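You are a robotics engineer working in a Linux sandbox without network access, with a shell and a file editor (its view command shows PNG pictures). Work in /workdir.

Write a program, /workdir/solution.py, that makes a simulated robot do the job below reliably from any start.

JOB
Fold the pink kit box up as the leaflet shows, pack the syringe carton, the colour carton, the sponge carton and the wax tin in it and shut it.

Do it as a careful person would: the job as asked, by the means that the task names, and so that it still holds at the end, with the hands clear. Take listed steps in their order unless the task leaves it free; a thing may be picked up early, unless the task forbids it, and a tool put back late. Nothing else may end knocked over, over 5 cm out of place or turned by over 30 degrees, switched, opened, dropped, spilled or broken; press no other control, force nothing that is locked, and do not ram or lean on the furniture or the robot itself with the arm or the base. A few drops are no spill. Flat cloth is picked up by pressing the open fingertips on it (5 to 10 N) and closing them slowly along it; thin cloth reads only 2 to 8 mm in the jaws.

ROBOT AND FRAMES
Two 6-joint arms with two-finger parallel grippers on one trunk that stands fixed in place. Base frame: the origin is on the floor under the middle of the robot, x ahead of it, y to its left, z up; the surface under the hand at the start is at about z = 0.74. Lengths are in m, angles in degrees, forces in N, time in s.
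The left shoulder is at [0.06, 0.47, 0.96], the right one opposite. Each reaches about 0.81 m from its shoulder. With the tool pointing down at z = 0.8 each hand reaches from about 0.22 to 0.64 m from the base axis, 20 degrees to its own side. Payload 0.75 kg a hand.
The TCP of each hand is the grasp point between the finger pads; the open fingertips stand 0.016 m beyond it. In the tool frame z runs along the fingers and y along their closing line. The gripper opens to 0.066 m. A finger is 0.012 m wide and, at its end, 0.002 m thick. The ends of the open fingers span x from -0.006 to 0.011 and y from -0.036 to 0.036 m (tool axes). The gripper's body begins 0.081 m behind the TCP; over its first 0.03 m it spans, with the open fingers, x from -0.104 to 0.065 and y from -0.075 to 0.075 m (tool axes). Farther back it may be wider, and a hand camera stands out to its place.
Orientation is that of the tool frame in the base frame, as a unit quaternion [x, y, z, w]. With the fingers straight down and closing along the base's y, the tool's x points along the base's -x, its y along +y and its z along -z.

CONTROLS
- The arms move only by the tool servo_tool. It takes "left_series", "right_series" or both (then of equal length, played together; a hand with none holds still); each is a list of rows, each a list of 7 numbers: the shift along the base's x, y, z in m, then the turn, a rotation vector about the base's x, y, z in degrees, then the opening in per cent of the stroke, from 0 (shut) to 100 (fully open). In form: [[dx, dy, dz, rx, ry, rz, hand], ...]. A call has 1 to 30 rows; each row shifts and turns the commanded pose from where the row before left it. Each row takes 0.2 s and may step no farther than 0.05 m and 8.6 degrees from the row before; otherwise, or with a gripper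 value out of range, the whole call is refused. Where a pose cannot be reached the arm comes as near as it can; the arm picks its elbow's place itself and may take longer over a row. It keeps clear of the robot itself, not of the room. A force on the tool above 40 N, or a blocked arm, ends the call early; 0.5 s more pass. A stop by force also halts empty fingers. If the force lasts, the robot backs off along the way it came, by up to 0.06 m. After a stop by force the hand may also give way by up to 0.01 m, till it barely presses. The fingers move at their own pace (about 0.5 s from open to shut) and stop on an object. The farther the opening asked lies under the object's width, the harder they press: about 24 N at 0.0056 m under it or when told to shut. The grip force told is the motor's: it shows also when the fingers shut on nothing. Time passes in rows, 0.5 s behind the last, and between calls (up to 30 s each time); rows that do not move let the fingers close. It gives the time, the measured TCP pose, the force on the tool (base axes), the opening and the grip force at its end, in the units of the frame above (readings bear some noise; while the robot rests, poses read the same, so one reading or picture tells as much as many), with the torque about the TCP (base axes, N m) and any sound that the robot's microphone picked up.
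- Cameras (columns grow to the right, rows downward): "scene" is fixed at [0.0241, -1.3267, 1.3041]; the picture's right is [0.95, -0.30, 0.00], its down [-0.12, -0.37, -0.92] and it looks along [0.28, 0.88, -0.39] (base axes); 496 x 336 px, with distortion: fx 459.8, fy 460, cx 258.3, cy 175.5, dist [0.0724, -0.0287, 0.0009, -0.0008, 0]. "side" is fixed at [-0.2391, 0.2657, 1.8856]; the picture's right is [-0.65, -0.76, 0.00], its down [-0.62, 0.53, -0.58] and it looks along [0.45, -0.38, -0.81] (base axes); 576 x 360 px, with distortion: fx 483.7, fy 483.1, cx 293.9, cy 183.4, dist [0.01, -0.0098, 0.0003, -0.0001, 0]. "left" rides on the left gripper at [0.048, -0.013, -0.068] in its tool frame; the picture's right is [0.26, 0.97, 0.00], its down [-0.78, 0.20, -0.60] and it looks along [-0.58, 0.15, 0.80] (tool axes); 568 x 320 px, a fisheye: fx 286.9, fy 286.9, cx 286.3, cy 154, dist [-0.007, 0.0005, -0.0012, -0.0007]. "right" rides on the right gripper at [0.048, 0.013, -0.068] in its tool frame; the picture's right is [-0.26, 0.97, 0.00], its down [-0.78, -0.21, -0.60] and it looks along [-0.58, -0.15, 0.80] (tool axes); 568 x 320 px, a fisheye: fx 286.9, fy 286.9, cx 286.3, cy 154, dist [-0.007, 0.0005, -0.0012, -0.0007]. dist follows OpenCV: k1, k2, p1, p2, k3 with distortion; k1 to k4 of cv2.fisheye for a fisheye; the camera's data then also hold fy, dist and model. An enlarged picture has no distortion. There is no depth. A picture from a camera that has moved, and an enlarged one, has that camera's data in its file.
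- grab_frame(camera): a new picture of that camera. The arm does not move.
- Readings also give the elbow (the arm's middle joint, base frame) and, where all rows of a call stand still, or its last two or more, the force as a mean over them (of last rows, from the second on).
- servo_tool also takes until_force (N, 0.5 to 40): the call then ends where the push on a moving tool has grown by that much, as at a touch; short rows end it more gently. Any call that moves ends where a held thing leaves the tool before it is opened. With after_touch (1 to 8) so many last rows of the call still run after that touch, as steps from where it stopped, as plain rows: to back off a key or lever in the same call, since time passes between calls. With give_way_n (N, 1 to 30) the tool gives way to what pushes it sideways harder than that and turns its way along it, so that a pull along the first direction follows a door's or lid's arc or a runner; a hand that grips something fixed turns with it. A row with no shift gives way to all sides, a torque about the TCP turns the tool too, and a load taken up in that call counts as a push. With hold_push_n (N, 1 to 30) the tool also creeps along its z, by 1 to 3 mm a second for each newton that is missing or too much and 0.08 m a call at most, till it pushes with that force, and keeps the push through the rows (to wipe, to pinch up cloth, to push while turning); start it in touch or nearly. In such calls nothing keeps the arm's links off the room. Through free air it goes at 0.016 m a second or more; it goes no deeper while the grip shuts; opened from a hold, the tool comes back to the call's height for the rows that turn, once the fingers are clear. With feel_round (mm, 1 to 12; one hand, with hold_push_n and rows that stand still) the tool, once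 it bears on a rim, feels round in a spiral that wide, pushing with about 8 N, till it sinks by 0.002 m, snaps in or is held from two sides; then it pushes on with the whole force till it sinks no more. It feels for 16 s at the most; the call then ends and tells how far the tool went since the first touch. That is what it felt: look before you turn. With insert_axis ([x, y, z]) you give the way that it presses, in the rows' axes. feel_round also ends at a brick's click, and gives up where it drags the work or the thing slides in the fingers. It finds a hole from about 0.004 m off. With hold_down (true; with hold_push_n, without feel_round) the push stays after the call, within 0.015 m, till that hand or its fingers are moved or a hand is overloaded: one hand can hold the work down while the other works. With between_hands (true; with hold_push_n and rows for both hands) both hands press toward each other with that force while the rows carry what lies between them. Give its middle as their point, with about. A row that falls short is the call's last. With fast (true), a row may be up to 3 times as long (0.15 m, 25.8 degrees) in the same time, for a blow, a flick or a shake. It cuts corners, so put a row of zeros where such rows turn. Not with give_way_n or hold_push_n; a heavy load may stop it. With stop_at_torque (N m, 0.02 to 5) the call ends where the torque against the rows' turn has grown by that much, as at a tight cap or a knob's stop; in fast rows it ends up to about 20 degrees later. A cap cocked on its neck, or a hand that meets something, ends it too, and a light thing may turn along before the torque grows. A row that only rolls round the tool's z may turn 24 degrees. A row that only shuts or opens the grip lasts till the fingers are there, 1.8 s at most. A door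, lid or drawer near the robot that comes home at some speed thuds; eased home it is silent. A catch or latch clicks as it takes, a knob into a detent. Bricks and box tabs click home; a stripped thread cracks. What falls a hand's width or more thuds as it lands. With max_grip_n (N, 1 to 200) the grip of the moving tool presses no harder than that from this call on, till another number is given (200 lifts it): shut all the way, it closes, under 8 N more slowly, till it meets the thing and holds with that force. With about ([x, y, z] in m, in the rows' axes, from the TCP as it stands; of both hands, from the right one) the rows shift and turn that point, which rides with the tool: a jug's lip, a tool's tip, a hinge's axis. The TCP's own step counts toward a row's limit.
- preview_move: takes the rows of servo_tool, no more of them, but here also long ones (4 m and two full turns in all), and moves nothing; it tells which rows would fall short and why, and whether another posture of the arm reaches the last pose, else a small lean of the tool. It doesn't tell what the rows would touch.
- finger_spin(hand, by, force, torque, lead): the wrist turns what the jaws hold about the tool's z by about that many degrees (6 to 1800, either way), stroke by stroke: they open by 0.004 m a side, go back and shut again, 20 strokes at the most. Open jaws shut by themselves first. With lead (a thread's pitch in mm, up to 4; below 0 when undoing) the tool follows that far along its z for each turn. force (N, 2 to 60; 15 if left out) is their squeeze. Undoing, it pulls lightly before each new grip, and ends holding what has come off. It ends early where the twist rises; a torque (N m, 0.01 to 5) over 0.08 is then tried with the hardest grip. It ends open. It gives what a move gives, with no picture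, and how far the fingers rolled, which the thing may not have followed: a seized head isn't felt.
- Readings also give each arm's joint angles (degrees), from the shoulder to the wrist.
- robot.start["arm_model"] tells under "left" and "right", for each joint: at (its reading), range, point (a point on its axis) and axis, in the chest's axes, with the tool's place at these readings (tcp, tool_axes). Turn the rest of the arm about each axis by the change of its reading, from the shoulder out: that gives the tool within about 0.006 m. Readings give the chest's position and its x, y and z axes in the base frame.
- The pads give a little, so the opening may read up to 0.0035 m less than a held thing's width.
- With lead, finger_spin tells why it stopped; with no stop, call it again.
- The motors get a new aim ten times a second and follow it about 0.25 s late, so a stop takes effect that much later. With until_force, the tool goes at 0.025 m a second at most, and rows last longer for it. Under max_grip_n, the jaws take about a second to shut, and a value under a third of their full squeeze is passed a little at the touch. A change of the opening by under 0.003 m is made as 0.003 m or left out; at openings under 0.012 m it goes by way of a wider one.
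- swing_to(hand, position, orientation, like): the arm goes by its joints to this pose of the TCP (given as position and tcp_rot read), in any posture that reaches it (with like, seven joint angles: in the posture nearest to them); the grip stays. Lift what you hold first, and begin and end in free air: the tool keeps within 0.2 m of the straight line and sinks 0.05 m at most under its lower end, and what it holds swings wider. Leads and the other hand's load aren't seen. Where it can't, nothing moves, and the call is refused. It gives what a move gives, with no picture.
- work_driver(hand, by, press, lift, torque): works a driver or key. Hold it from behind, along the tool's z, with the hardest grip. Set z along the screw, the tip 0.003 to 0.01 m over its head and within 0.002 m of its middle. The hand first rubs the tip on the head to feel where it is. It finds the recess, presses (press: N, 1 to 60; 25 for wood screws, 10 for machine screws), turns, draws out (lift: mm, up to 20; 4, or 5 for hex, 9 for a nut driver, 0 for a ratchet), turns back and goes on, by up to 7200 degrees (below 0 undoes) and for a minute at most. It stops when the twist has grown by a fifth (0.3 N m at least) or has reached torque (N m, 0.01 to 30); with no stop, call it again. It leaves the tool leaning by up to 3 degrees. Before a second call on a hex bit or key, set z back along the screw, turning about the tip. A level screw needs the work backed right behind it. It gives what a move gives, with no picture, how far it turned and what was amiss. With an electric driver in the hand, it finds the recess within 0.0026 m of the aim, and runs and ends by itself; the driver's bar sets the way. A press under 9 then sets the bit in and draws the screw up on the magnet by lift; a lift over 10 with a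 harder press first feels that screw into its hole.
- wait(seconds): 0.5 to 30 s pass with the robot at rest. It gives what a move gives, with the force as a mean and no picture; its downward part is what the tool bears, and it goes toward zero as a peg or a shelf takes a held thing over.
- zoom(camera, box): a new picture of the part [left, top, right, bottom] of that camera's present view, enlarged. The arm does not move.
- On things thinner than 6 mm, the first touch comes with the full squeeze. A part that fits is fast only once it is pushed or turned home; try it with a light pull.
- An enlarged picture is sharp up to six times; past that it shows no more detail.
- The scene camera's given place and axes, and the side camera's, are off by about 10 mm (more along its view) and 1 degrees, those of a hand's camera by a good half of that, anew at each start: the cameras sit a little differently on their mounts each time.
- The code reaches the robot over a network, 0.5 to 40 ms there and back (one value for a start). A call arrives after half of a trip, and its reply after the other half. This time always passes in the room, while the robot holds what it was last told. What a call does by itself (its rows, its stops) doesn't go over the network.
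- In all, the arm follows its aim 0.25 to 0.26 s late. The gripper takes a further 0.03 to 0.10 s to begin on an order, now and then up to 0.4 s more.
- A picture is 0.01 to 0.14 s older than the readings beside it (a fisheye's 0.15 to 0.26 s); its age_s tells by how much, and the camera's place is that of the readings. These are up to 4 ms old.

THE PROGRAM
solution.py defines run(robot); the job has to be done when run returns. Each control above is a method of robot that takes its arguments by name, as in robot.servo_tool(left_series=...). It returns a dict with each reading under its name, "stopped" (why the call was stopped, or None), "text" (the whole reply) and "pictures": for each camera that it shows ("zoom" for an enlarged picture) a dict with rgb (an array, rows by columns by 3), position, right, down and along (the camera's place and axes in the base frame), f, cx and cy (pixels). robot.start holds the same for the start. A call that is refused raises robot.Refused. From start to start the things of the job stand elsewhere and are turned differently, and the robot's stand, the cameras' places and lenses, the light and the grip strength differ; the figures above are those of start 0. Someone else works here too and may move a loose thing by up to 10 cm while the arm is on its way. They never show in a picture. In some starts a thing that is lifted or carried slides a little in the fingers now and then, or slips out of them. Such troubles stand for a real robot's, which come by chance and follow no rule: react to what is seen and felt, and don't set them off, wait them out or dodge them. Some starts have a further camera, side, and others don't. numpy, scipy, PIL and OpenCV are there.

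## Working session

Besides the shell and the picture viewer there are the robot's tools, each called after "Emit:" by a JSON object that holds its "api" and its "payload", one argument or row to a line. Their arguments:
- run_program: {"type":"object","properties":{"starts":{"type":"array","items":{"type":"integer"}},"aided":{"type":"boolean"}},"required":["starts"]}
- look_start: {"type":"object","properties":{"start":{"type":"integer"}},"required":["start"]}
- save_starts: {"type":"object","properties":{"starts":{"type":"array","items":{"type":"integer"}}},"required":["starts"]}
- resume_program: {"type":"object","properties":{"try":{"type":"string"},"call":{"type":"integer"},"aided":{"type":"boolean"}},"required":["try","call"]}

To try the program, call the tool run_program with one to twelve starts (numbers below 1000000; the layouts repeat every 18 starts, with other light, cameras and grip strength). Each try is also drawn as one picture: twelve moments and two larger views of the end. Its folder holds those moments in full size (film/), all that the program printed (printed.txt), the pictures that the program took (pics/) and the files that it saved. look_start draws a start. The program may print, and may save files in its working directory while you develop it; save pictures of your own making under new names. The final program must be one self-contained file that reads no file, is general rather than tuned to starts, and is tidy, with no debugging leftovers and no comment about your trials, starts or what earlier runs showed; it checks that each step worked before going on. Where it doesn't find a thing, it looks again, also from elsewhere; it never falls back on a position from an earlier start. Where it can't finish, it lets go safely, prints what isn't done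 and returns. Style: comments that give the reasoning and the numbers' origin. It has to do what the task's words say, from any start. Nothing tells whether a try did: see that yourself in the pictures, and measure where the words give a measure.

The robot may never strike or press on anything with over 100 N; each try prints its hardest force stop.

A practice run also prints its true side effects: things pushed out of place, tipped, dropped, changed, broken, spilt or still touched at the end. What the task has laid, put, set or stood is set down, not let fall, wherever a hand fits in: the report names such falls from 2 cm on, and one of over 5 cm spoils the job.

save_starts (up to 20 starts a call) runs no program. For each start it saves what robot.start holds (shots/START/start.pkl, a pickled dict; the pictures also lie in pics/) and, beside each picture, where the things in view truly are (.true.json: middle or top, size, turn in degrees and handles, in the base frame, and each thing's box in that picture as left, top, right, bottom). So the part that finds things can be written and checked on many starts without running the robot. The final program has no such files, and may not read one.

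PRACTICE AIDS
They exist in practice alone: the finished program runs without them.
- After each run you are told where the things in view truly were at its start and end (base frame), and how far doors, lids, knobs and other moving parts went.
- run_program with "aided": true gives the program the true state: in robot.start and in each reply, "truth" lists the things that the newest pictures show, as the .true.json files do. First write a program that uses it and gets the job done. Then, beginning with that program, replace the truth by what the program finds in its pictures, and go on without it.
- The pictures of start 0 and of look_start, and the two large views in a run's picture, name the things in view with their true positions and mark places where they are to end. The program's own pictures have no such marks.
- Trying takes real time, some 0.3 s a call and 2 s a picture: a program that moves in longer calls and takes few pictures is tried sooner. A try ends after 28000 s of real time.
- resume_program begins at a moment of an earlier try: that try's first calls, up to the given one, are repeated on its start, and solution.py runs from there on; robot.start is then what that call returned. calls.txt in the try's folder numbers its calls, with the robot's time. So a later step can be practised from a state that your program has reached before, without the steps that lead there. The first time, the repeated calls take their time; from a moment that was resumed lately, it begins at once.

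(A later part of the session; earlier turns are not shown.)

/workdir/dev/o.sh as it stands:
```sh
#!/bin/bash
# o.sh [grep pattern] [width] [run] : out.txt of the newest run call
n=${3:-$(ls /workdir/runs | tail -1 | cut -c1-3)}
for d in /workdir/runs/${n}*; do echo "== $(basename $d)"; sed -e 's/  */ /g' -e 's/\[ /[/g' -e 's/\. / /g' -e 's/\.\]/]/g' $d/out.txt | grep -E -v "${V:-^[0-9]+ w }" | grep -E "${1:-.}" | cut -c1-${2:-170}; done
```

Emit:
{"api": "run_program", "payload": {
  "starts": [0,6,7,10,11,12,13,16],
  "aided": true
}}

```text
start 0: the program ran to its end; ended at 645 s after 368 calls; force stops 0; side effects: none; picture: runs/076_start0/film.png
truly, at the start (base frame, m): pink kit box middle [0.414, -0.265, 0.741], turned 159.0 degrees; syringe carton middle [0.275, 0.139, 0.749], turned 4.0 degrees; pink kit box inside top [0.413, -0.266, 0.743], turned 159.0 degrees; colour carton middle [0.263, -0.035, 0.749], turned 113.0 degrees; sponge carton middle [0.529, -0.023, 0.749], turned -40.0 degrees; wax tin middle [0.409, -0.023, 0.749], turned 118.0 degrees; pink kit box back wall middle [0.378, -0.359, 0.741], turned to -0.0 degrees (shut 90.0, open 0.0); pink kit box right side middle [0.306, -0.224, 0.741], turned to 0.0 degrees (shut 90.0, open 0.0); pink kit box right back ear middle [0.271, -0.317, 0.741], turned to 0.0 degrees (shut 90.0, open 0.0); pink kit box front wall middle [0.45, -0.171, 0.741], turned to -0.0 degrees (shut 90.0, open 0.0); pink kit box lid middle [0.344, -0.447, 0.741], turned to 0.0 degrees (shut 90.0, open 0.0); pink kit box left side middle [0.521, -0.306, 0.741], turned to 0.0 degrees (shut 90.0, open 0.0); pink kit box left back ear middle [0.486, -0.399, 0.741], turned to 0.0 degrees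 (shut 90.0, open 0.0); pink kit box right lid wing middle [0.245, -0.413, 0.741], turned to 0.0 degrees (shut 90.0, open 0.0); pink kit box right front ear middle [0.343, -0.128, 0.741], turned to -0.0 degrees (shut 90.0, open 0.0); pink kit box wall top middle [0.459, -0.146, 0.741], turned to -0.0 degrees (shut 90.0, open 0.0)
truly, at the end (base frame, m): pink kit box middle [0.414, -0.265, 0.741], turned 159.0 degrees; syringe carton middle [0.27, 0.216, 0.749], turned 57.0 degrees; pink kit box inside top [0.413, -0.266, 0.743], turned 159.0 degrees; colour carton middle [0.396, 0.25, 0.749], turned -1.0 degrees; sponge carton middle [0.529, -0.023, 0.749], turned -40.0 degrees; wax tin middle [0.499, 0.202, 0.749], turned -33.0 degrees; pink kit box right lid wing middle [0.245, -0.413, 0.741], turned to 0.0 degrees (shut 90.0, open 0.0); pink kit box lid middle [0.344, -0.447, 0.741], turned to 0.0 degrees (shut 90.0, open 0.0); pink kit box right back ear middle [0.271, -0.317, 0.741], turned to 0.0 degrees (shut 90.0, open 0.0); pink kit box back wall middle [0.378, -0.359, 0.741], turned to -0.0 degrees (shut 90.0, open 0.0); pink kit box lid flap middle [0.312, -0.532, 0.741], turned to 0.0 degrees (shut 90.0, open 0.0); pink kit box left lid wing middle [0.441, -0.488, 0.741], turned to 0.0 degrees (shut 90.0, open 0.0); pink kit box right side middle [0.306, -0.224, 0.741], turned to 0.0 degrees (shut 90.0, open 0.0); pink kit box left back ear middle [0.486, -0.399, 0.741], turned to 0.0 degrees (shut 90.0, open 0.0); pink kit box left side middle [0.521, -0.306, 0.741], turned to 0.0 degrees (shut 90.0, open 0.0); pink kit box front wall middle [0.45, -0.171, 0.741], turned to -0.0 degrees (shut 90.0, open 0.0)
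truly, parts that move: pink kit box back wall turns from 90 (shut) to 0 (open) degrees: -0 at the start, -0 to -0 on the way, -0 at the end; pink kit box right side turns from 90 (shut) to 0 (open) degrees: 0 at the start, 0 to 0 on the way, 0 at the end; pink kit box right back ear turns from 90 (shut) to 0 (open) degrees: 0 at the start, 0 to 0 on the way, 0 at the end; pink kit box front wall turns from 90 (shut) to 0 (open) degrees: -0 at the start, -0 to -0 on the way, -0 at the end; pink kit box lid turns from 90 (shut) to 0 (open) degrees: 0 at the start, 0 to 0 on the way, 0 at the end; pink kit box left side turns from 90 (shut) to 0 (open) degrees: 0 at the start, 0 to 0 on the way, 0 at the end; pink kit box left back ear turns from 90 (shut) to 0 (open) degrees: 0 at the start, 0 to 0 on the way, 0 at the end; pink kit box right lid wing turns from 90 (shut) to 0 (open) degrees: 0 at the start, 0 to 0 on the way, 0 at the end
clear the table: the sponge carton could not be put out of the way
clear the table: the sponge carton could not be put out of the way
clear the table: the sponge carton could not be put out of the way
clear the table: the sponge carton could not be put out of the way

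start 6: the program ran to its end; ended at 3344 s after 1376 calls; force stops 0; side effects: none; picture: runs/076_start6/film.png
truly, at the start (base frame, m): pink kit box middle [0.42, -0.225, 0.741], turned -150.0 degrees; syringe carton middle [0.459, 0.181, 0.749], turned 141.0 degrees; pink kit box inside top [0.42, -0.226, 0.743], turned -150.0 degrees; colour carton middle [0.569, 0.007, 0.749], turned 97.0 degrees; sponge carton middle [0.289, 0.169, 0.749], turned 165.0 degrees; wax tin middle [0.373, 0.028, 0.749], turned -28.0 degrees; pink kit box right side middle [0.32, -0.283, 0.741], turned to 0.0 degrees (shut 90.0, open 0.0); pink kit box front wall middle [0.369, -0.138, 0.741], turned to -0.0 degrees (shut 90.0, open 0.0); pink kit box right front ear middle [0.269, -0.195, 0.741], turned to -0.0 degrees (shut 90.0, open 0.0); pink kit box wall top middle [0.355, -0.115, 0.741], turned to -0.0 degrees (shut 90.0, open 0.0); pink kit box inner wall middle [0.342, -0.092, 0.741], turned to 0.0 degrees (shut 90.0, open 0.0); pink kit box back wall middle [0.47, -0.312, 0.741], turned to -0.0 degrees (shut 90.0, open 0.0); pink kit box right back ear middle [0.371, -0.369, 0.741], turned to 0.0 degrees (shut 90.0, open 0.0); pink kit box left side middle [0.519, -0.167, 0.741], turned to 0.0 degrees (shut 90.0, open 0.0); pink kit box left front ear middle [0.467, -0.078, 0.741], turned to -0.0 degrees (shut 90.0, open 0.0); pink kit box left back ear middle [0.569, -0.253, 0.741], turned to 0.0 degrees (shut 90.0, open 0.0)
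truly, at the end (base frame, m): pink kit box middle [0.359, 0.047, 0.741], turned -177.0 degrees; syringe carton middle [0.365, -0.005, 0.752], turned -177.0 degrees; pink kit box inside top [0.36, 0.046, 0.743], turned -177.0 degrees; colour carton middle [0.358, 0.065, 0.752], turned 93.0 degrees; sponge carton middle [0.414, 0.06, 0.752], turned 92.0 degrees; wax tin middle [0.307, 0.054, 0.752], turned 110.0 degrees; pink kit box wall top middle [0.355, 0.121, 0.789], turned to 87.6 degrees (shut 90.0, open 0.0); pink kit box right front ear middle [0.293, 0.117, 0.765], turned to 89.6 degrees (shut 90.0, open 0.0); pink kit box front wall middle [0.355, 0.124, 0.765], turned to 89.4 degrees (shut 90.0, open 0.0); pink kit box inner wall middle [0.355, 0.117, 0.766], turned to 91.6 degrees (shut 90.0, open 0.0); pink kit box lid flap middle [0.356, 0.113, 0.77], turned to 87.0 degrees (shut 90.0, open 0.0); pink kit box left front ear middle [0.417, 0.124, 0.765], turned to 89.6 degrees (shut 90.0, open 0.0); pink kit box lid middle [0.36, 0.04, 0.789], turned to 92.6 degrees (shut 90.0, open 0.0); pink kit box right lid wing middle [0.275, 0.038, 0.771], turned to 95.7 degrees (shut 90.0, open 0.0); pink kit box right side middle [0.268, 0.042, 0.765], turned to 90.4 degrees (shut 90.0, open 0.0); pink kit box left lid wing middle [0.444, 0.048, 0.771], turned to 97.3 degrees (shut 90.0, open 0.0)
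truly, parts that move: pink kit box right side turns from 90 (shut) to 0 (open) degrees: 0 at the start, 0 to 148 on the way, 90.4 at the end; pink kit box front wall turns from 90 (shut) to 0 (open) degrees: -0 at the start, -0.1 to 91.6 on the way, 89.4 at the end; pink kit box right front ear turns from 90 (shut) to 0 (open) degrees: -0 at the start, -27.8 to 151.3 on the way, 89.6 at the end; pink kit box wall top turns from 90 (shut) to 0 (open) degrees: -0 at the start, -0.3 to 89.5 on the way, 87.6 at the end; pink kit box inner wall turns from 90 (shut) to 0 (open) degrees: 0 at the start, 0 to 136.3 on the way, 91.6 at the end; pink kit box back wall turns from 90 (shut) to 0 (open) degrees: -0 at the start, -0.9 to 90.6 on the way, 87.3 at the end; pink kit box right back ear turns from 90 (shut) to 0 (open) degrees: 0 at the start, -27.8 to 152.8 on the way, 89.4 at the end; pink kit box left side turns from 90 (shut) to 0 (open) degrees: 0 at the start, 0 to 146.8 on the way, 90.4 at the end
fold sides: the right arm does not reach its goal
fold sides: the right arm does not reach its goal
fold sides: the right arm does not reach its goal
pack: the box is not where it was
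pack: the box is not where it was
pack: the colour carton was not found

start 7: the program ran to its end; ended at 3852 s after 1752 calls; force stops 0; side effects: none; picture: runs/076_start7/film.png
truly, at the start (base frame, m): pink kit box middle [0.453, -0.033, 0.741], turned 180.0 degrees; syringe carton middle [0.672, 0.168, 0.749], turned -37.0 degrees; pink kit box inside top [0.453, -0.035, 0.743], turned 180.0 degrees; colour carton middle [0.555, 0.218, 0.749], turned 170.0 degrees; sponge carton middle [0.391, 0.209, 0.749], turned -117.0 degrees; wax tin middle [0.622, 0.294, 0.749], turned -87.0 degrees; pink kit box inner wall middle [0.454, 0.121, 0.741], turned to 0.0 degrees (shut 90.0, open 0.0); pink kit box right side middle [0.337, -0.032, 0.741], turned to 0.0 degrees (shut 90.0, open 0.0); pink kit box right back ear middle [0.337, -0.132, 0.741], turned to 0.0 degrees (shut 90.0, open 0.0); pink kit box wall top middle [0.453, 0.094, 0.741], turned to -0.0 degrees (shut 90.0, open 0.0); pink kit box right front ear middle [0.338, 0.07, 0.741], turned to -0.0 degrees (shut 90.0, open 0.0); pink kit box front wall middle [0.453, 0.067, 0.741], turned to -0.0 degrees (shut 90.0, open 0.0); pink kit box right lid wing middle [0.346, -0.231, 0.741], turned to 0.0 degrees (shut 90.0, open 0.0); pink kit box back wall middle [0.452, -0.133, 0.741], turned to -0.0 degrees (shut 90.0, open 0.0); pink kit box lid middle [0.451, -0.228, 0.741], turned to 0.0 degrees (shut 90.0, open 0.0); pink kit box left front ear middle [0.568, 0.069, 0.741], turned to -0.0 degrees (shut 90.0, open 0.0)
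truly, at the end (base frame, m): pink kit box middle [0.38, 0.05, 0.742], turned 180.0 degrees; syringe carton middle [0.563, 0.341, 0.749], turned 31.0 degrees; pink kit box inside top [0.38, 0.049, 0.743], turned 180.0 degrees; colour carton middle [0.555, 0.218, 0.749], turned 170.0 degrees; sponge carton middle [0.388, 0.253, 0.749], turned -179.0 degrees; wax tin middle [0.622, 0.294, 0.749], turned -87.0 degrees; pink kit box lid flap middle [0.38, -0.226, 0.758], turned to 59.8 degrees (shut 90.0, open 0.0); pink kit box wall top middle [0.38, 0.124, 0.789], turned to 89.0 degrees (shut 90.0, open 0.0); pink kit box right front ear middle [0.318, 0.124, 0.765], turned to 89.6 degrees (shut 90.0, open 0.0); pink kit box front wall middle [0.38, 0.127, 0.765], turned to 89.4 degrees (shut 90.0, open 0.0); pink kit box inner wall middle [0.38, 0.12, 0.766], turned to 90.1 degrees (shut 90.0, open 0.0); pink kit box right lid wing middle [0.295, -0.148, 0.759], turned to 96.2 degrees (shut 90.0, open 0.0); pink kit box left front ear middle [0.442, 0.124, 0.765], turned to 89.6 degrees (shut 90.0, open 0.0); pink kit box lid middle [0.38, -0.145, 0.741], turned to 0.2 degrees (shut 90.0, open 0.0); pink kit box right side middle [0.288, 0.05, 0.765], turned to 90.1 degrees (shut 90.0, open 0.0); pink kit box left lid wing middle [0.465, -0.148, 0.759], turned to 95.3 degrees (shut 90.0, open 0.0)
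truly, parts that move: pink kit box inner wall turns from 90 (shut) to 0 (open) degrees: 0 at the start, 0 to 136.3 on the way, 90.1 at the end; pink kit box right side turns from 90 (shut) to 0 (open) degrees: 0 at the start, 0 to 147.2 on the way, 90.1 at the end; pink kit box right back ear turns from 90 (shut) to 0 (open) degrees: 0 at the start, -27.3 to 154.2 on the way, 87.4 at the end; pink kit box wall top turns from 90 (shut) to 0 (open) degrees: -0 at the start, -0 to 90.7 on the way, 89 at the end; pink kit box right front ear turns from 90 (shut) to 0 (open) degrees: -0 at the start, -26.9 to 153.3 on the way, 89.6 at the end; pink kit box front wall turns from 90 (shut) to 0 (open) degrees: -0 at the start, -0.1 to 91 on the way, 89.4 at the end; pink kit box right lid wing turns from 90 (shut) to 0 (open) degrees: 0 at the start, 0 to 160.3 on the way, 96.2 at the end; pink kit box back wall turns from 90 (shut) to 0 (open) degrees: -0 at the start, -0.9 to 0.4 on the way, -0.2 at the end
pack: the syringe carton is not in the box
pack: the syringe carton is not in the box
pack: the syringe carton is not in the box
pack: the syringe carton is not in the box

start 10: the program ran to its end; ended at 4083 s after 1672 calls; force stops 0; side effects: none; picture: runs/076_start10/film.png
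truly, at the start (base frame, m): pink kit box middle [0.48, -0.154, 0.741], turned -169.0 degrees; syringe carton middle [0.641, 0.11, 0.749], turned -83.0 degrees; pink kit box inside top [0.481, -0.156, 0.743], turned -169.0 degrees; colour carton middle [0.576, 0.259, 0.749], turned -137.0 degrees; sponge carton middle [0.545, 0.142, 0.749], turned -162.0 degrees; wax tin middle [0.449, 0.133, 0.749], turned 1.0 degrees; pink kit box right front ear middle [0.348, -0.076, 0.741], turned to -0.0 degrees (shut 90.0, open 0.0); pink kit box right side middle [0.367, -0.176, 0.741], turned to 0.0 degrees (shut 90.0, open 0.0); pink kit box front wall middle [0.461, -0.056, 0.741], turned to -0.0 degrees (shut 90.0, open 0.0); pink kit box right back ear middle [0.386, -0.274, 0.741], turned to 0.0 degrees (shut 90.0, open 0.0); pink kit box wall top middle [0.456, -0.03, 0.741], turned to -0.0 degrees (shut 90.0, open 0.0); pink kit box inner wall middle [0.451, -0.004, 0.741], turned to 0.0 degrees (shut 90.0, open 0.0); pink kit box back wall middle [0.499, -0.253, 0.741], turned to -0.0 degrees (shut 90.0, open 0.0); stand post middle [0.513, 0.865, 0.797], turned -90.0 degrees; pink kit box right lid wing middle [0.415, -0.369, 0.741], turned to 0.0 degrees (shut 90.0, open 0.0); syringe barrel middle [0.567, 0.84, 0.805], turned 0.0 degrees
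truly, at the end (base frame, m): pink kit box middle [0.425, 0.079, 0.741], turned 178.0 degrees; syringe carton middle [0.421, 0.033, 0.752], turned 180.0 degrees; pink kit box inside top [0.425, 0.077, 0.743], turned 178.0 degrees; sponge carton middle [0.483, 0.087, 0.752], turned -92.0 degrees; wax tin middle [0.379, 0.09, 0.752], turned 89.0 degrees; pink kit box right front ear middle [0.365, 0.154, 0.765], turned to 89.6 degrees (shut 90.0, open 0.0); pink kit box wall top middle [0.427, 0.153, 0.789], turned to 87.3 degrees (shut 90.0, open 0.0); pink kit box front wall middle [0.427, 0.156, 0.765], turned to 89.4 degrees (shut 90.0, open 0.0); pink kit box inner wall middle [0.427, 0.149, 0.766], turned to 91.9 degrees (shut 90.0, open 0.0); pink kit box lid flap middle [0.427, 0.144, 0.769], turned to 86.8 degrees (shut 90.0, open 0.0); pink kit box right side middle [0.334, 0.082, 0.765], turned to 90.3 degrees (shut 90.0, open 0.0); pink kit box right lid wing middle [0.339, 0.077, 0.771], turned to 94.4 degrees (shut 90.0, open 0.0); pink kit box left front ear middle [0.489, 0.151, 0.765], turned to 89.6 degrees (shut 90.0, open 0.0); pink kit box lid middle [0.425, 0.072, 0.788], turned to 92.7 degrees (shut 90.0, open 0.0); pink kit box left lid wing middle [0.511, 0.073, 0.77], turned to 92.8 degrees (shut 90.0, open 0.0); pink kit box right back ear middle [0.358, 0.007, 0.765], turned to 89.4 degrees (shut 90.0, open 0.0)
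truly, parts that move: pink kit box right front ear turns from 90 (shut) to 0 (open) degrees: -0 at the start, -21.2 to 150.7 on the way, 89.6 at the end; pink kit box right side turns from 90 (shut) to 0 (open) degrees: 0 at the start, 0 to 145.3 on the way, 90.3 at the end; pink kit box front wall turns from 90 (shut) to 0 (open) degrees: -0 at the start, -0.1 to 92.3 on the way, 89.4 at the end; pink kit box right back ear turns from 90 (shut) to 0 (open) degrees: 0 at the start, -21.5 to 158.1 on the way, 89.4 at the end; pink kit box wall top turns from 90 (shut) to 0 (open) degrees: -0 at the start, -0 to 89.2 on the way, 87.3 at the end; pink kit box inner wall turns from 90 (shut) to 0 (open) degrees: 0 at the start, 0 to 137.6 on the way, 91.9 at the end; pink kit box back wall turns from 90 (shut) to 0 (open) degrees: -0 at the start, -0.9 to 90.6 on the way, 87.3 at the end; pink kit box right lid wing turns from 90 (shut) to 0 (open) degrees: 0 at the start, 0 to 158.3 on the way, 94.4 at the end
pack: the box is not where it was
pack: the syringe carton was not found
pack: the colour carton was not found

start 11: the program ran to its end; ended at 3143 s after 1263 calls; force stops 0; side effects: none; picture: runs/076_start11/film.png
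truly, at the start (base frame, m): pink kit box middle [0.423, -0.326, 0.741], turned -170.0 degrees; syringe carton middle [0.595, -0.037, 0.749], turned 103.0 degrees; pink kit box inside top [0.423, -0.328, 0.743], turned -170.0 degrees; colour carton middle [0.301, 0.006, 0.749], turned 42.0 degrees; sponge carton middle [0.461, 0.106, 0.749], turned -52.0 degrees; wax tin middle [0.418, -0.091, 0.749], turned -168.0 degrees; pink kit box right side middle [0.309, -0.346, 0.741], turned to 0.0 degrees (shut 90.0, open 0.0); pink kit box front wall middle [0.405, -0.227, 0.741], turned to -0.0 degrees (shut 90.0, open 0.0); pink kit box right front ear middle [0.292, -0.245, 0.741], turned to -0.0 degrees (shut 90.0, open 0.0); pink kit box wall top middle [0.401, -0.201, 0.741], turned to -0.0 degrees (shut 90.0, open 0.0); pink kit box inner wall middle [0.396, -0.175, 0.741], turned to 0.0 degrees (shut 90.0, open 0.0); pink kit box back wall middle [0.44, -0.425, 0.741], turned to -0.0 degrees (shut 90.0, open 0.0); pink kit box right back ear middle [0.327, -0.444, 0.741], turned to 0.0 degrees (shut 90.0, open 0.0); pink kit box left side middle [0.536, -0.306, 0.741], turned to 0.0 degrees (shut 90.0, open 0.0); pink kit box left front ear middle [0.518, -0.205, 0.741], turned to -0.0 degrees (shut 90.0, open 0.0); pink kit box left back ear middle [0.553, -0.404, 0.741], turned to 0.0 degrees (shut 90.0, open 0.0)
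truly, at the end (base frame, m): pink kit box middle [0.411, 0.068, 0.741], turned -165.0 degrees; syringe carton middle [0.419, 0.022, 0.752], turned 15.0 degrees; pink kit box inside top [0.411, 0.067, 0.743], turned -165.0 degrees; colour carton middle [0.405, 0.087, 0.752], turned -75.0 degrees; sponge carton middle [0.46, 0.092, 0.752], turned -76.0 degrees; wax tin middle [0.36, 0.067, 0.752], turned 88.0 degrees; pink kit box wall top middle [0.392, 0.139, 0.789], turned to 88.9 degrees (shut 90.0, open 0.0); pink kit box front wall middle [0.391, 0.142, 0.765], turned to 89.4 degrees (shut 90.0, open 0.0); pink kit box right front ear middle [0.332, 0.123, 0.765], turned to 89.6 degrees (shut 90.0, open 0.0); pink kit box inner wall middle [0.393, 0.136, 0.766], turned to 90.2 degrees (shut 90.0, open 0.0); pink kit box lid flap middle [0.394, 0.131, 0.769], turned to 86.9 degrees (shut 90.0, open 0.0); pink kit box left front ear middle [0.452, 0.155, 0.765], turned to 89.6 degrees (shut 90.0, open 0.0); pink kit box lid middle [0.413, 0.061, 0.789], turned to 92.6 degrees (shut 90.0, open 0.0); pink kit box right lid wing middle [0.329, 0.042, 0.771], turned to 94.5 degrees (shut 90.0, open 0.0); pink kit box right side middle [0.323, 0.045, 0.765], turned to 90.5 degrees (shut 90.0, open 0.0); pink kit box left lid wing middle [0.495, 0.086, 0.771], turned to 93.3 degrees (shut 90.0, open 0.0)
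truly, parts that move: pink kit box right side turns from 90 (shut) to 0 (open) degrees: 0 at the start, 0 to 147.3 on the way, 90.5 at the end; pink kit box front wall turns from 90 (shut) to 0 (open) degrees: -0 at the start, -0.1 to 91.3 on the way, 89.4 at the end; pink kit box right front ear turns from 90 (shut) to 0 (open) degrees: -0 at the start, -26.8 to 148 on the way, 89.6 at the end; pink kit box wall top turns from 90 (shut) to 0 (open) degrees: -0 at the start, -0 to 90.8 on the way, 88.9 at the end; pink kit box inner wall turns from 90 (shut) to 0 (open) degrees: 0 at the start, 0 to 137.8 on the way, 90.2 at the end; pink kit box back wall turns from 90 (shut) to 0 (open) degrees: -0 at the start, -0.8 to 90.6 on the way, 87.3 at the end; pink kit box right back ear turns from 90 (shut) to 0 (open) degrees: 0 at the start, -27.3 to 153.5 on the way, 89.4 at the end; pink kit box left side turns from 90 (shut) to 0 (open) degrees: 0 at the start, 0 to 144.3 on the way, 90.4 at the end
clear the table: the syringe carton could not be put out of the way
clear the table: the syringe carton was not found
pack: the left arm was stopped: it fell short

start 12: the program ran to its end; ended at 114 s after 51 calls; force stops 0; side effects: none; picture: runs/076_start12/film.png
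truly, at the start (base frame, m): pink kit box middle [0.264, -0.184, 0.741], turned -170.0 degrees; syringe carton middle [0.368, 0.061, 0.749], turned 7.0 degrees; pink kit box inside top [0.264, -0.185, 0.743], turned -170.0 degrees; colour carton middle [0.359, 0.231, 0.749], turned 80.0 degrees; sponge carton middle [0.495, 0.06, 0.749], turned 150.0 degrees; wax tin middle [0.243, 0.14, 0.749], turned -43.0 degrees; pink kit box left side middle [0.377, -0.164, 0.741], turned to 0.0 degrees (shut 90.0, open 0.0); pink kit box left back ear middle [0.394, -0.262, 0.741], turned to 0.0 degrees (shut 90.0, open 0.0); pink kit box left front ear middle [0.36, -0.063, 0.741], turned to -0.0 degrees (shut 90.0, open 0.0); pink kit box back wall middle [0.28, -0.282, 0.741], turned to -0.0 degrees (shut 90.0, open 0.0); pink kit box front wall middle [0.247, -0.085, 0.741], turned to -0.0 degrees (shut 90.0, open 0.0); pink kit box left lid wing middle [0.4, -0.361, 0.741], turned to 0.0 degrees (shut 90.0, open 0.0); box leaflet middle [0.606, -0.316, 0.873], turned -90.0 degrees; pink kit box wall top middle [0.242, -0.058, 0.741], turned to -0.0 degrees (shut 90.0, open 0.0); pink kit box lid middle [0.296, -0.376, 0.741], turned to 0.0 degrees (shut 90.0, open 0.0); pink kit box inner wall middle [0.238, -0.032, 0.741], turned to 0.0 degrees (shut 90.0, open 0.0)
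truly, at the end (base frame, m): pink kit box middle [0.264, -0.184, 0.741], turned -170.0 degrees; syringe carton middle [0.368, 0.061, 0.749], turned 7.0 degrees; pink kit box inside top [0.264, -0.185, 0.743], turned -170.0 degrees; colour carton middle [0.359, 0.231, 0.749], turned 80.0 degrees; sponge carton middle [0.495, 0.06, 0.749], turned 150.0 degrees; wax tin middle [0.243, 0.14, 0.749], turned -43.0 degrees; pink kit box lid middle [0.296, -0.376, 0.741], turned to 0.0 degrees (shut 90.0, open 0.0); pink kit box lid flap middle [0.312, -0.465, 0.741], turned to 0.0 degrees (shut 90.0, open 0.0); pink kit box right lid wing middle [0.193, -0.397, 0.741], turned to 0.0 degrees (shut 90.0, open 0.0); pink kit box left lid wing middle [0.4, -0.361, 0.741], turned to 0.0 degrees (shut 90.0, open 0.0); pink kit box back wall middle [0.28, -0.282, 0.741], turned to -0.0 degrees (shut 90.0, open 0.0); pink kit box right back ear middle [0.167, -0.301, 0.741], turned to 0.0 degrees (shut 90.0, open 0.0); pink kit box left back ear middle [0.394, -0.262, 0.741], turned to 0.0 degrees (shut 90.0, open 0.0); pink kit box right side middle [0.15, -0.203, 0.741], turned to 0.0 degrees (shut 90.0, open 0.0); pink kit box left side middle [0.377, -0.164, 0.741], turned to 0.0 degrees (shut 90.0, open 0.0); box leaflet middle [0.606, -0.316, 0.873], turned -90.0 degrees
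truly, parts that move: pink kit box left side turns from 90 (shut) to 0 (open) degrees: 0 at the start, 0 to 0 on the way, 0 at the end; pink kit box left back ear turns from 90 (shut) to 0 (open) degrees: 0 at the start, 0 to 0 on the way, 0 at the end; pink kit box left front ear turns from 90 (shut) to 0 (open) degrees: -0 at the start, -0 to -0 on the way, -0 at the end; pink kit box back wall turns from 90 (shut) to 0 (open) degrees: -0 at the start, -0 to -0 on the way, -0 at the end; pink kit box front wall turns from 90 (shut) to 0 (open) degrees: -0 at the start, -0 to -0 on the way, -0 at the end; pink kit box left lid wing turns from 90 (shut) to 0 (open) degrees: 0 at the start, 0 to 0 on the way, 0 at the end; pink kit box wall top turns from 90 (shut) to 0 (open) degrees: -0 at the start, -0 to -0 on the way, -0 at the end; pink kit box lid turns from 90 (shut) to 0 (open) degrees: 0 at the start, 0 to 0 on the way, 0 at the end
clear the table: there is no place for the box at which the arms can do the next step
clear the table: there is no place for the box at which the arms can do the next step
clear the table: there is no place for the box at which the arms can do the next step
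clear the table: there is no place for the box at which the arms can do the next step

start 13: the program ran to its end; ended at 3333 s after 1410 calls; force stops 0; side effects: none; picture: runs/076_start13/film.png
truly, at the start (base frame, m): pink kit box middle [0.321, -0.265, 0.741], turned 175.0 degrees; syringe carton middle [0.495, -0.053, 0.749], turned -146.0 degrees; pink kit box inside top [0.32, -0.267, 0.743], turned 175.0 degrees; colour carton middle [0.322, -0.03, 0.749], turned -94.0 degrees; sponge carton middle [0.246, 0.02, 0.749], turned -150.0 degrees; wax tin middle [0.384, 0.056, 0.749], turned 152.0 degrees; pink kit box left back ear middle [0.427, -0.374, 0.741], turned to 0.0 degrees (shut 90.0, open 0.0); pink kit box back wall middle [0.312, -0.365, 0.741], turned to -0.0 degrees (shut 90.0, open 0.0); pink kit box left side middle [0.435, -0.275, 0.741], turned to 0.0 degrees (shut 90.0, open 0.0); pink kit box left lid wing middle [0.409, -0.471, 0.741], turned to 0.0 degrees (shut 90.0, open 0.0); pink kit box lid middle [0.304, -0.46, 0.741], turned to 0.0 degrees (shut 90.0, open 0.0); pink kit box inner wall middle [0.333, -0.112, 0.741], turned to 0.0 degrees (shut 90.0, open 0.0); pink kit box right back ear middle [0.198, -0.355, 0.741], turned to 0.0 degrees (shut 90.0, open 0.0); pink kit box wall top middle [0.331, -0.138, 0.741], turned to -0.0 degrees (shut 90.0, open 0.0); pink kit box front wall middle [0.329, -0.165, 0.741], turned to -0.0 degrees (shut 90.0, open 0.0); pink kit box right side middle [0.206, -0.256, 0.741], turned to 0.0 degrees (shut 90.0, open 0.0)
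truly, at the end (base frame, m): pink kit box middle [0.356, 0.039, 0.742], turned -176.0 degrees; syringe carton middle [0.488, 0.299, 0.749], turned -178.0 degrees; pink kit box inside top [0.357, 0.037, 0.743], turned -176.0 degrees; colour carton middle [0.348, 0.264, 0.749], turned 180.0 degrees; sponge carton middle [0.259, 0.206, 0.749], turned -150.0 degrees; wax tin middle [0.484, 0.214, 0.749], turned 122.0 degrees; pink kit box lid flap middle [0.374, -0.236, 0.758], turned to 60.8 degrees (shut 90.0, open 0.0); pink kit box wall top middle [0.352, 0.113, 0.789], turned to 90.0 degrees (shut 90.0, open 0.0); pink kit box front wall middle [0.351, 0.116, 0.765], turned to 89.4 degrees (shut 90.0, open 0.0); pink kit box right front ear middle [0.29, 0.108, 0.765], turned to 89.6 degrees (shut 90.0, open 0.0); pink kit box inner wall middle [0.352, 0.109, 0.765], turned to 89.2 degrees (shut 90.0, open 0.0); pink kit box right lid wing middle [0.284, -0.164, 0.759], turned to 94.8 degrees (shut 90.0, open 0.0); pink kit box left front ear middle [0.414, 0.116, 0.765], turned to 89.6 degrees (shut 90.0, open 0.0); pink kit box lid middle [0.369, -0.156, 0.741], turned to 0.1 degrees (shut 90.0, open 0.0); pink kit box left lid wing middle [0.454, -0.153, 0.759], turned to 95.5 degrees (shut 90.0, open 0.0); pink kit box right side middle [0.265, 0.033, 0.765], turned to 90.5 degrees (shut 90.0, open 0.0)
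truly, parts that move: pink kit box left back ear turns from 90 (shut) to 0 (open) degrees: 0 at the start, -27.8 to 155.5 on the way, 92.5 at the end; pink kit box back wall turns from 90 (shut) to 0 (open) degrees: -0 at the start, -0.9 to 0.7 on the way, -0.2 at the end; pink kit box left side turns from 90 (shut) to 0 (open) degrees: 0 at the start, 0 to 147.9 on the way, 90.4 at the end; pink kit box left lid wing turns from 90 (shut) to 0 (open) degrees: 0 at the start, 0 to 159.5 on the way, 95.5 at the end; pink kit box lid turns from 90 (shut) to 0 (open) degrees: 0 at the start, -0.2 to 0.2 on the way, 0.1 at the end; pink kit box inner wall turns from 90 (shut) to 0 (open) degrees: 0 at the start, 0 to 138.1 on the way, 89.2 at the end; pink kit box right back ear turns from 90 (shut) to 0 (open) degrees: 0 at the start, -23 to 153.9 on the way, 90.9 at the end; pink kit box wall top turns from 90 (shut) to 0 (open) degrees: -0 at the start, -0 to 91.9 on the way, 90 at the end
pack: the syringe carton is not in the box
pack: the syringe carton is not in the box
pack: the syringe carton is not in the box
pack: the box is not where it was

start 16: the program ran to its end; ended at 2640 s after 1061 calls; force stops 0; side effects: none; picture: runs/076_start16/film.png
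truly, at the start (base frame, m): pink kit box middle [0.519, -0.245, 0.741], turned -173.0 degrees; syringe carton middle [0.361, 0.03, 0.749], turned -85.0 degrees; pink kit box inside top [0.519, -0.246, 0.743], turned -173.0 degrees; colour carton middle [0.587, 0.065, 0.749], turned -157.0 degrees; sponge carton middle [0.269, -0.155, 0.749], turned 130.0 degrees; wax tin middle [0.245, 0.058, 0.749], turned -98.0 degrees; pink kit box right back ear middle [0.416, -0.357, 0.741], turned to 0.0 degrees (shut 90.0, open 0.0); pink kit box right side middle [0.404, -0.258, 0.741], turned to 0.0 degrees (shut 90.0, open 0.0); pink kit box back wall middle [0.53, -0.344, 0.741], turned to -0.0 degrees (shut 90.0, open 0.0); pink kit box right lid wing middle [0.437, -0.454, 0.741], turned to 0.0 degrees (shut 90.0, open 0.0); pink kit box lid middle [0.541, -0.439, 0.741], turned to 0.0 degrees (shut 90.0, open 0.0); pink kit box right front ear middle [0.393, -0.156, 0.741], turned to -0.0 degrees (shut 90.0, open 0.0); pink kit box inner wall middle [0.501, -0.092, 0.741], turned to 0.0 degrees (shut 90.0, open 0.0); pink kit box front wall middle [0.507, -0.145, 0.741], turned to -0.0 degrees (shut 90.0, open 0.0); pink kit box left back ear middle [0.644, -0.331, 0.741], turned to 0.0 degrees (shut 90.0, open 0.0); pink kit box wall top middle [0.504, -0.118, 0.741], turned to -0.0 degrees (shut 90.0, open 0.0)
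truly, at the end (base frame, m): pink kit box middle [0.367, 0.04, 0.741], turned -176.0 degrees; syringe carton middle [0.375, -0.009, 0.752], turned -177.0 degrees; pink kit box inside top [0.368, 0.038, 0.743], turned -176.0 degrees; colour carton middle [0.366, 0.062, 0.752], turned -86.0 degrees; sponge carton middle [0.425, 0.054, 0.752], turned -86.0 degrees; wax tin middle [0.314, 0.044, 0.752], turned 50.0 degrees; pink kit box wall top middle [0.362, 0.113, 0.789], turned to 88.1 degrees (shut 90.0, open 0.0); pink kit box right front ear middle [0.3, 0.109, 0.765], turned to 89.6 degrees (shut 90.0, open 0.0); pink kit box front wall middle [0.362, 0.116, 0.765], turned to 89.4 degrees (shut 90.0, open 0.0); pink kit box lid flap middle [0.363, 0.105, 0.771], turned to 87.4 degrees (shut 90.0, open 0.0); pink kit box inner wall middle [0.363, 0.109, 0.766], turned to 91.0 degrees (shut 90.0, open 0.0); pink kit box left front ear middle [0.424, 0.117, 0.765], turned to 89.6 degrees (shut 90.0, open 0.0); pink kit box lid middle [0.368, 0.033, 0.789], turned to 92.0 degrees (shut 90.0, open 0.0); pink kit box right lid wing middle [0.283, 0.03, 0.772], turned to 95.3 degrees (shut 90.0, open 0.0); pink kit box right side middle [0.276, 0.034, 0.765], turned to 90.6 degrees (shut 90.0, open 0.0); pink kit box left lid wing middle [0.453, 0.042, 0.771], turned to 94.5 degrees (shut 90.0, open 0.0)
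truly, parts that move: pink kit box right back ear turns from 90 (shut) to 0 (open) degrees: 0 at the start, -25 to 154.3 on the way, 89.4 at the end; pink kit box right side turns from 90 (shut) to 0 (open) degrees: 0 at the start, 0 to 145.1 on the way, 90.6 at the end; pink kit box back wall turns from 90 (shut) to 0 (open) degrees: -0 at the start, -0.9 to 90.6 on the way, 87.3 at the end; pink kit box right lid wing turns from 90 (shut) to 0 (open) degrees: 0 at the start, 0 to 159.7 on the way, 95.3 at the end; pink kit box lid turns from 90 (shut) to 0 (open) degrees: 0 at the start, -0.9 to 92.1 on the way, 92 at the end; pink kit box right front ear turns from 90 (shut) to 0 (open) degrees: -0 at the start, -25 to 153.3 on the way, 89.6 at the end; pink kit box inner wall turns from 90 (shut) to 0 (open) degrees: 0 at the start, -0.1 to 138.9 on the way, 91 at the end; pink kit box front wall turns from 90 (shut) to 0 (open) degrees: -0 at the start, -0.1 to 92.3 on the way, 89.4 at the end
```

```bash
cd /workdir/dev; ./o.sh 'TROUBLE|EXC|FINAL|END|LOST|False' 200
```

```text
== 076_start0
191 pick spo l False at [521 -19 139] err [-8 3.7 -1 ] lean 30 w 66.0 G 0.1
197 pick spo l False at [521 -19 139] err [-8.3 3.7 -1.1] lean 30 w 66.0 G 0.2
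203 pick spo l False at [521 -20 139] err [-8.4 2.7 -1.2] lean 30 w 66.0 G 0.0
209 pick spo l False at [521 -20 139] err [-8.4 3.4 -1.1] lean 30 w 66.0 G 0.1
215 pick spo l False at [522 -20 138] err [-7.5 3.3 -1.6] lean 30 w 66.0 G 0.0
221 pick spo l False at [521 -19 139] err [-8 3.8 -1.1] lean 30 w 66.0 G 0.0
227 pick spo l False at [521 -19 139] err [-7.9 3.6 -1.4] lean 30 w 66.0 G 0.0
229 TROUBLE Trouble('the sponge carton could not be put out of the way') stow<make_way<clear_the_table<attempt
237 pick spo l False at [521 -19 139] err [-8.4 3.7 -1.4] lean 30 w 66.0 G 0.0
243 pick spo l False at [521 -19 139] err [-8 3.6 -1.1] lean 30 w 66.0 G 0.1
249 pick spo l False at [521 -20 139] err [-7.9 3.3 -1.1] lean 30 w 66.0 G 0.0
255 pick spo l False at [521 -20 139] err [-7.9 3.5 -1.2] lean 30 w 66.0 G 0.1
261 pick spo l False at [521 -19 138] err [-8.3 3.7 -1.6] lean 30 w 66.0 G 0.0
267 pick spo l False at [521 -20 139] err [-8.2 3.4 -1.1] lean 30 w 66.0 G 0.1
273 pick spo l False at [521 -20 139] err [-8.3 3.5 -1.2] lean 30 w 66.0 G 0.0
275 TROUBLE Trouble('the sponge carton could not be put out of the way') stow<make_way<clear_the_table<attempt
283 pick spo l False at [521 -19 139] err [-8.4 3.7 -1.2] lean 30 w 66.0 G 0.1
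289 pick spo l False at [521 -20 139] err [-8 3.2 -1.2] lean 30 w 66.0 G 0.0
295 pick spo l False at [521 -20 139] err [-7.8 3.4 -1.3] lean 30 w 66.0 G 0.1
301 pick spo l False at [521 -20 139] err [-7.8 3.5 -1.1] lean 30 w 66.0 G 0.0
307 pick spo l False at [521 -20 139] err [-7.6 3.4 -0.9] lean 30 w 66.0 G 0.1
313 pick spo l False at [521 -19 139] err [-7.7 3.8 -1.4] lean 30 w 66.0 G 0.0
319 pick spo l False at [521 -20 139] err [-7.6 3.4 -1.1] lean 30 w 66.0 G 0.2
321 TROUBLE Trouble('the sponge carton could not be put out of the way') stow<make_way<clear_the_table<attempt
329 pick spo l False at [521 -19 139] err [-8.2 3.7 -0.9] lean 30 w 66.0 G 0.1
335 pick spo l False at [521 -20 138] err [-7.9 3.4 -1.5] lean 30 w 66.0 G 0.0
341 pick spo l False at [522 -19 139] err [-7.5 3.8 -1.3] lean 30 w 66.0 G 0.1
347 pick spo l False at [521 -19 139] err [-7.8 3.6 -1.1] lean 30 w 66.0 G 0.0
353 pick spo l False at [521 -19 139] err [-7.7 3.8 -1.3] lean 30 w 66.0 G 0.1
359 pick spo l False at [521 -20 139] err [-8.1 3.2 -1.3] lean 30 w 66.0 G 0.0
365 pick spo l False at [521 -20 139] err [-7.6 3.4 -1.4] lean 30 w 66.0 G 0.0
367 TROUBLE Trouble('the sponge carton could not be put out of the way') stow<make_way<clear_the_table<attempt
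368 EXC Traceback (most recent call last):
== 076_start10
1175 TROUBLE Trouble('the box is not where it was') hover<pack<attempt
1298 TROUBLE Trouble('the syringe carton was not found') find<inspect_box<pack<attempt
1466 TROUBLE Trouble('the colour carton was not found') find<inspect_box<pack<attempt
1671 END t=4079 cpu=107
1672 FINAL fw=89 wt=87 iw=92 bw=87 lid=93 flap=87 fs=90 ffe=90 fbe=93 fw=93 ns=90 nfe=90 nbe=89 nw=94
== 076_start11
120 TROUBLE Trouble('the syringe carton could not be put out of the way') stow<make_way<clear_the_table<attempt
216 TROUBLE Trouble('the syringe carton was not found') find<stow<make_way<clear_the_table<attempt
999 TROUBLE Trouble('the left arm was stopped: it fell short') reach<haul<hold_over<pack<attempt
1262 END t=3139 cpu=95
1263 FINAL fw=89 wt=89 iw=90 bw=87 lid=93 flap=87 fs=90 ffe=90 fbe=92 fw=94 ns=90 nfe=90 nbe=89 nw=94
== 076_start12
42 TROUBLE Trouble('there is no place for the box at which the arms can do the next step') best_place<clear_the_table<attempt
45 TROUBLE Trouble('there is no place for the box at which the arms can do the next step') best_place<clear_the_table<attempt
48 TROUBLE Trouble('there is no place for the box at which the arms can do the next step') best_place<clear_the_table<attempt
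51 TROUBLE Trouble('there is no place for the box at which the arms can do the next step') best_place<clear_the_table<attempt
51 EXC Traceback (most recent call last):
== 076_start13
1175 pick syr l False at [492 300 1] err [3.8 -0.1 0 ] lean 0 w 66.0 G 0.1
1179 pick syr l False at [492 300 1] err [3.5 -0.4 0 ] lean 0 w 66.0 G 0.2
1183 pick syr l False at [492 300 1] err [3.5 -0.3 0.2] lean 0 w 66.0 G 0.1
1187 pick syr l False at [492 300 1] err [3.8 -0.3 0.2] lean 0 w 66.0 G 0.0
1191 pick syr l False at [492 300 1] err [3.8 -0 0.2] lean 0 w 66.0 G 0.0
1195 pick syr l False at [492 300 1] err [3.9 0.2 0.2] lean 0 w 66.0 G 0.1
1199 pick syr l False at [492 300 1] err [3.7 0.1 0.2] lean 0 w 66.0 G 0.1
1203 pick syr l False at [492 300 1] err [3.8 0.1 0.2] lean 0 w 66.0 G 0.0
1207 pick syr l False at [492 300 1] err [4.2 0.1 0.1] lean 0 w 66.0 G 0.0
1211 pick syr l False at [492 300 1] err [3.8 -0.2 0.1] lean 0 w 66.0 G 0.1
1215 pick syr l False at [492 300 1] err [3.9 -0.1 0.2] lean 0 w 66.0 G 0.0
1219 pick syr l False at [492 300 1] err [3.7 -0 0.4] lean 0 w 66.0 G 0.1
1219 TROUBLE Trouble('the syringe carton is not in the box') pack<attempt
1231 pick syr l False at [492 300 1] err [3.7 -0 0.3] lean 0 w 66.0 G 0.1
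1235 pick syr l False at [492 300 1] err [4 -0.4 0.3] lean 0 w 66.0 G 0.1
1239 pick syr l False at [492 300 1] err [4.1 0 0.1] lean 0 w 66.0 G 0.0
1243 pick syr l False at [492 300 1] err [3.6 -0 0.2] lean 0 w 66.0 G 0.1
1247 pick syr l False at [492 300 1] err [3.5 -0.1 0.1] lean 0 w 66.0 G 0.0
1251 pick syr l False at [492 300 1] err [3.9 -0.2 0.1] lean 0 w 66.0 G 0.0
1255 pick syr l False at [492 300 1] err [3.5 0.3 0.2] lean 0 w 66.0 G 0.0
1259 pick syr l False at [492 300 1] err [3.5 0.1 0.1] lean 0 w 66.0 G 0.1
1263 pick syr l False at [492 300 1] err [3.9 -0.1 0.2] lean 0 w 66.0 G 0.0
1267 pick syr l False at [491 300 1] err [3.4 0.1 0.2] lean 0 w 66.0 G 0.1
1271 pick syr l False at [492 300 1] err [3.9 -0.1 -0 ] lean 0 w 66.0 G 0.0
1275 pick syr l False at [492 300 1] err [3.8 0.1 0.3] lean 0 w 66.0 G 0.2
1275 TROUBLE Trouble('the syringe carton is not in the box') pack<attempt
1287 pick syr l False at [492 300 1] err [3.7 0.2 0.3] lean 0 w 66.0 G 0.0
1291 pick syr l False at [492 300 1] err [3.9 0 0.2] lean 0 w 66.0 G 0.0
1295 pick syr l False at [492 300 1] err [3.5 -0.1 0.1] lean 0 w 66.0 G 0.1
1299 pick syr l False at [492 300 1] err [3.8 0.3 0.2] lean 0 w 66.0 G 0.1
1303 pick syr l False at [492 300 1] err [3.8 -0.2 0.2] lean 0 w 66.0 G 0.0
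1307 pick syr l False at [492 300 1] err [3.8 -0 0.1] lean 0 w 66.0 G 0.0
1311 pick syr l False at [492 300 1] err [3.8 0.3 0.2] lean 0 w 66.0 G 0.1
1315 pick syr l False at [492 300 1] err [3.9 0.3 0.2] lean 0 w 66.0 G 0.2
1319 pick syr l False at [492 300 1] err [3.9 0.3 0.2] lean 0 w 66.0 G 0.1
1323 pick syr l False at [492 300 1] err [3.5 -0.2 0.3] lean 0 w 66.0 G 0.1
1327 pick syr l False at [492 300 1] err [4 0.3 0.1] lean 0 w 66.0 G 0.0
1331 pick syr l False at [491 300 1] err [3.4 -0 0.3] lean 0 w 66.0 G 0.0
1331 TROUBLE Trouble('the syringe carton is not in the box') pack<attempt
1343 pick syr l False at [492 300 1] err [4.1 0 0.1] lean 0 w 66.0 G 0.0
1347 pick syr l False at [492 300 1] err [3.6 -0.2 0.2] lean 0 w 66.0 G 0.0
1351 pick syr l False at [492 300 1] err [3.5 -0 0.3] lean 0 w 66.0 G 0.1
1355 pick syr l False at [492 300 1] err [3.8 -0.1 0.2] lean 0 w 66.0 G 0.0
1359 pick syr l False at [492 300 1] err [3.7 0.4 0.3] lean 0 w 66.0 G 0.0
1363 pick syr l False at [492 300 1] err [3.9 -0.2 0.2] lean 0 w 66.0 G 0.0
1367 pick syr l False at [492 300 1] err [4.2 -0.1 0.1] lean 0 w 66.0 G 0.1
1371 pick syr l False at [492 300 1] err [3.7 -0.4 0 ] lean 0 w 66.0 G 0.0
1396 TROUBLE Trouble('the box is not where it was') hover<pack<attempt
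1410 EXC Traceback (most recent call last):
== 076_start16
1060 END t=2636 cpu=72
1061 FINAL fw=89 wt=88 iw=91 bw=87 lid=92 flap=87 fs=90 ffe=90 fbe=92 fw=95 ns=91 nfe=90 nbe=89 nw=95
== 076_start6
308 TROUBLE Trouble('the right arm does not reach its goal') move<reach<travel<fly<hover<carry<ensure<raise_panel<fold_sides<attempt
319 TROUBLE Trouble('the right arm does not reach its goal') move<reach<travel<fly<hover<carry<ensure<raise_panel<fold_sides<attempt
329 TROUBLE Trouble('the right arm does not reach its goal') move<reach<travel<fly<hover<carry<ensure<raise_panel<fold_sides<attempt
1040 TROUBLE Trouble('the box is not where it was') hover<pack<attempt
1084 TROUBLE Trouble('the box is not where it was') hover<pack<attempt
1304 TROUBLE Trouble('the colour carton was not found') find<inspect_box<pack<attempt
1375 END t=3340 cpu=102
1376 FINAL fw=89 wt=88 iw=92 bw=87 lid=93 flap=87 fs=90 ffe=90 fbe=93 fw=97 ns=90 nfe=90 nbe=89 nw=96
== 076_start7
73 pick syr l False at [671 166 142] err [-0.7 -2.2 -0.7] lean 30 w 66.1 G 0.1
896 pick syr l False at [567 337 31] err [3.9 -3.7 0 ] lean 0 w 66.1 G 0.1
929 pick syr l False at [567 337 31] err [3.7 -4.2 0.1] lean 0 w 66.1 G 0.1
939 pick syr l False at [567 337 31] err [3.9 -3.9 0.1] lean 0 w 66.1 G 0.1
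945 pick syr l False at [567 337 31] err [3.9 -3.8 0 ] lean 0 w 66.1 G 0.0
951 pick syr l False at [567 337 31] err [4 -4 -0.1] lean 0 w 66.1 G 0.0
957 pick syr l False at [567 337 31] err [3.9 -4 0 ] lean 0 w 66.1 G 0.1
967 pick syr l False at [567 337 31] err [3.8 -3.7 0.2] lean 0 w 66.1 G 0.1
973 pick syr l False at [567 337 31] err [4.2 -4.2 0 ] lean 0 w 66.1 G 0.1
1006 pick syr l False at [567 337 31] err [4.2 -4.3 0.1] lean 0 w 66.1 G 0.0
1016 pick syr l False at [567 337 31] err [4.1 -4 0 ] lean 0 w 66.1 G 0.0
1049 pick syr l False at [567 337 31] err [4.3 -4.1 -0.2] lean 0 w 66.1 G 0.1
1082 pick syr l False at [567 337 31] err [3.6 -4.1 0.1] lean 0 w 66.1 G 0.0
1082 TROUBLE Trouble('the syringe carton is not in the box') pack<attempt
1123 pick syr l False at [567 337 31] err [4 -4 0.1] lean 0 w 66.1 G 0.0
1156 pick syr l False at [567 337 31] err [4.1 -4.1 -0 ] lean 0 w 66.1 G 0.0
1189 pick syr l False at [567 337 31] err [4.2 -4.3 -0.1] lean 0 w 66.1 G 0.0
1195 pick syr l False at [567 337 31] err [4.2 -4.1 0.1] lean 0 w 66.1 G 0.2
1201 pick syr l False at [567 337 31] err [4.1 -3.8 -0.1] lean 0 w 66.1 G 0.1
1207 pick syr l False at [567 337 31] err [4.3 -3.8 0.1] lean 0 w 66.1 G 0.1
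1240 pick syr l False at [567 337 31] err [4.1 -4.2 0 ] lean 0 w 66.1 G 0.0
1273 pick syr l False at [567 337 31] err [4.1 -3.9 0.1] lean 0 w 66.1 G 0.0
1279 pick syr l False at [567 337 31] err [3.9 -4.1 0.2] lean 0 w 66.1 G 0.1
1289 pick syr l False at [567 336 31] err [4.1 -4.5 0.1] lean 0 w 66.1 G 0.1
1295 pick syr l False at [567 337 31] err [3.8 -4 0.1] lean 0 w 66.1 G 0.2
1301 pick syr l False at [567 337 31] err [4.4 -3.8 -0.1] lean 0 w 66.1 G 0.1
1301 TROUBLE Trouble('the syringe carton is not in the box') pack<attempt
1342 pick syr l False at [567 337 31] err [4 -4.2 -0.1] lean 0 w 66.1 G 0.1
1348 pick syr l False at [567 337 31] err [3.9 -3.8 -0 ] lean 0 w 66.1 G 0.1
1381 pick syr l False at [566 337 31] err [3.4 -4.2 0 ] lean 0 w 66.1 G 0.1
1414 pick syr l False at [567 337 31] err [3.9 -4 0.1] lean 0 w 66.1 G 0.1
1420 pick syr l False at [567 337 31] err [3.9 -3.8 -0 ] lean 0 w 66.1 G 0.1
1430 pick syr l False at [567 337 31] err [4 -4.2 0.1] lean 0 w 66.1 G 0.0
1436 pick syr l False at [567 337 31] err [4.1 -3.6 0.1] lean 0 w 66.1 G 0.1
1442 pick syr l False at [567 337 31] err [3.7 -4.2 0.1] lean 0 w 66.1 G 0.0
1475 pick syr l False at [567 337 31] err [4.2 -4.1 0.2] lean 0 w 66.1 G 0.0
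1485 pick syr l False at [567 337 31] err [3.6 -4 0.1] lean 0 w 66.1 G 0.0
1491 pick syr l False at [567 337 31] err [3.7 -3.9 -0.1] lean 0 w 66.1 G 0.2
1497 pick syr l False at [567 337 31] err [4.2 -4.1 0 ] lean 0 w 66.1 G 0.0
1497 TROUBLE Trouble('the syringe carton is not in the box') pack<attempt
1538 pick syr l False at [567 337 31] err [4.3 -3.9 -0.1] lean 0 w 66.1 G 0.2
1571 pick syr l False at [567 337 31] err [4.2 -4.1 0.1] lean 0 w 66.1 G 0.0
1577 pick syr l False at [567 337 31] err [3.8 -4.3 -0.1] lean 0 w 66.1 G 0.0
1610 pick syr l False at [567 337 31] err [4.2 -3.9 0.3] lean 0 w 66.1 G 0.1
1616 pick syr l False at [567 337 31] err [3.9 -4.4 0 ] lean 0 w 66.1 G 0.1
1626 pick syr l False at [567 337 31] err [4 -4.2 0 ] lean 0 w 66.1 G 0.0
1632 pick syr l False at [567 337 31] err [4 -3.7 0.1] lean 0 w 66.1 G 0.1
1638 pick syr l False at [567 337 31] err [4.1 -3.9 -0 ] lean 0 w 66.1 G 0.0
1671 pick syr l False at [567 337 31] err [4.1 -4.2 0 ] lean 0 w 66.1 G 0.1
1681 pick syr l False at [567 337 31] err [4.2 -4.3 -0.1] lean 0 w 66.1 G 0.1
1714 pick syr l False at [567 337 31] err [3.9 -4.2 0.1] lean 0 w 66.1 G 0.1
1747 pick syr l False at [567 337 31] err [3.7 -4 0.4] lean 0 w 66.1 G 0.1
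1747 TROUBLE Trouble('the syringe carton is not in the box') pack<attempt
1752 EXC Traceback (most recent call last):
```

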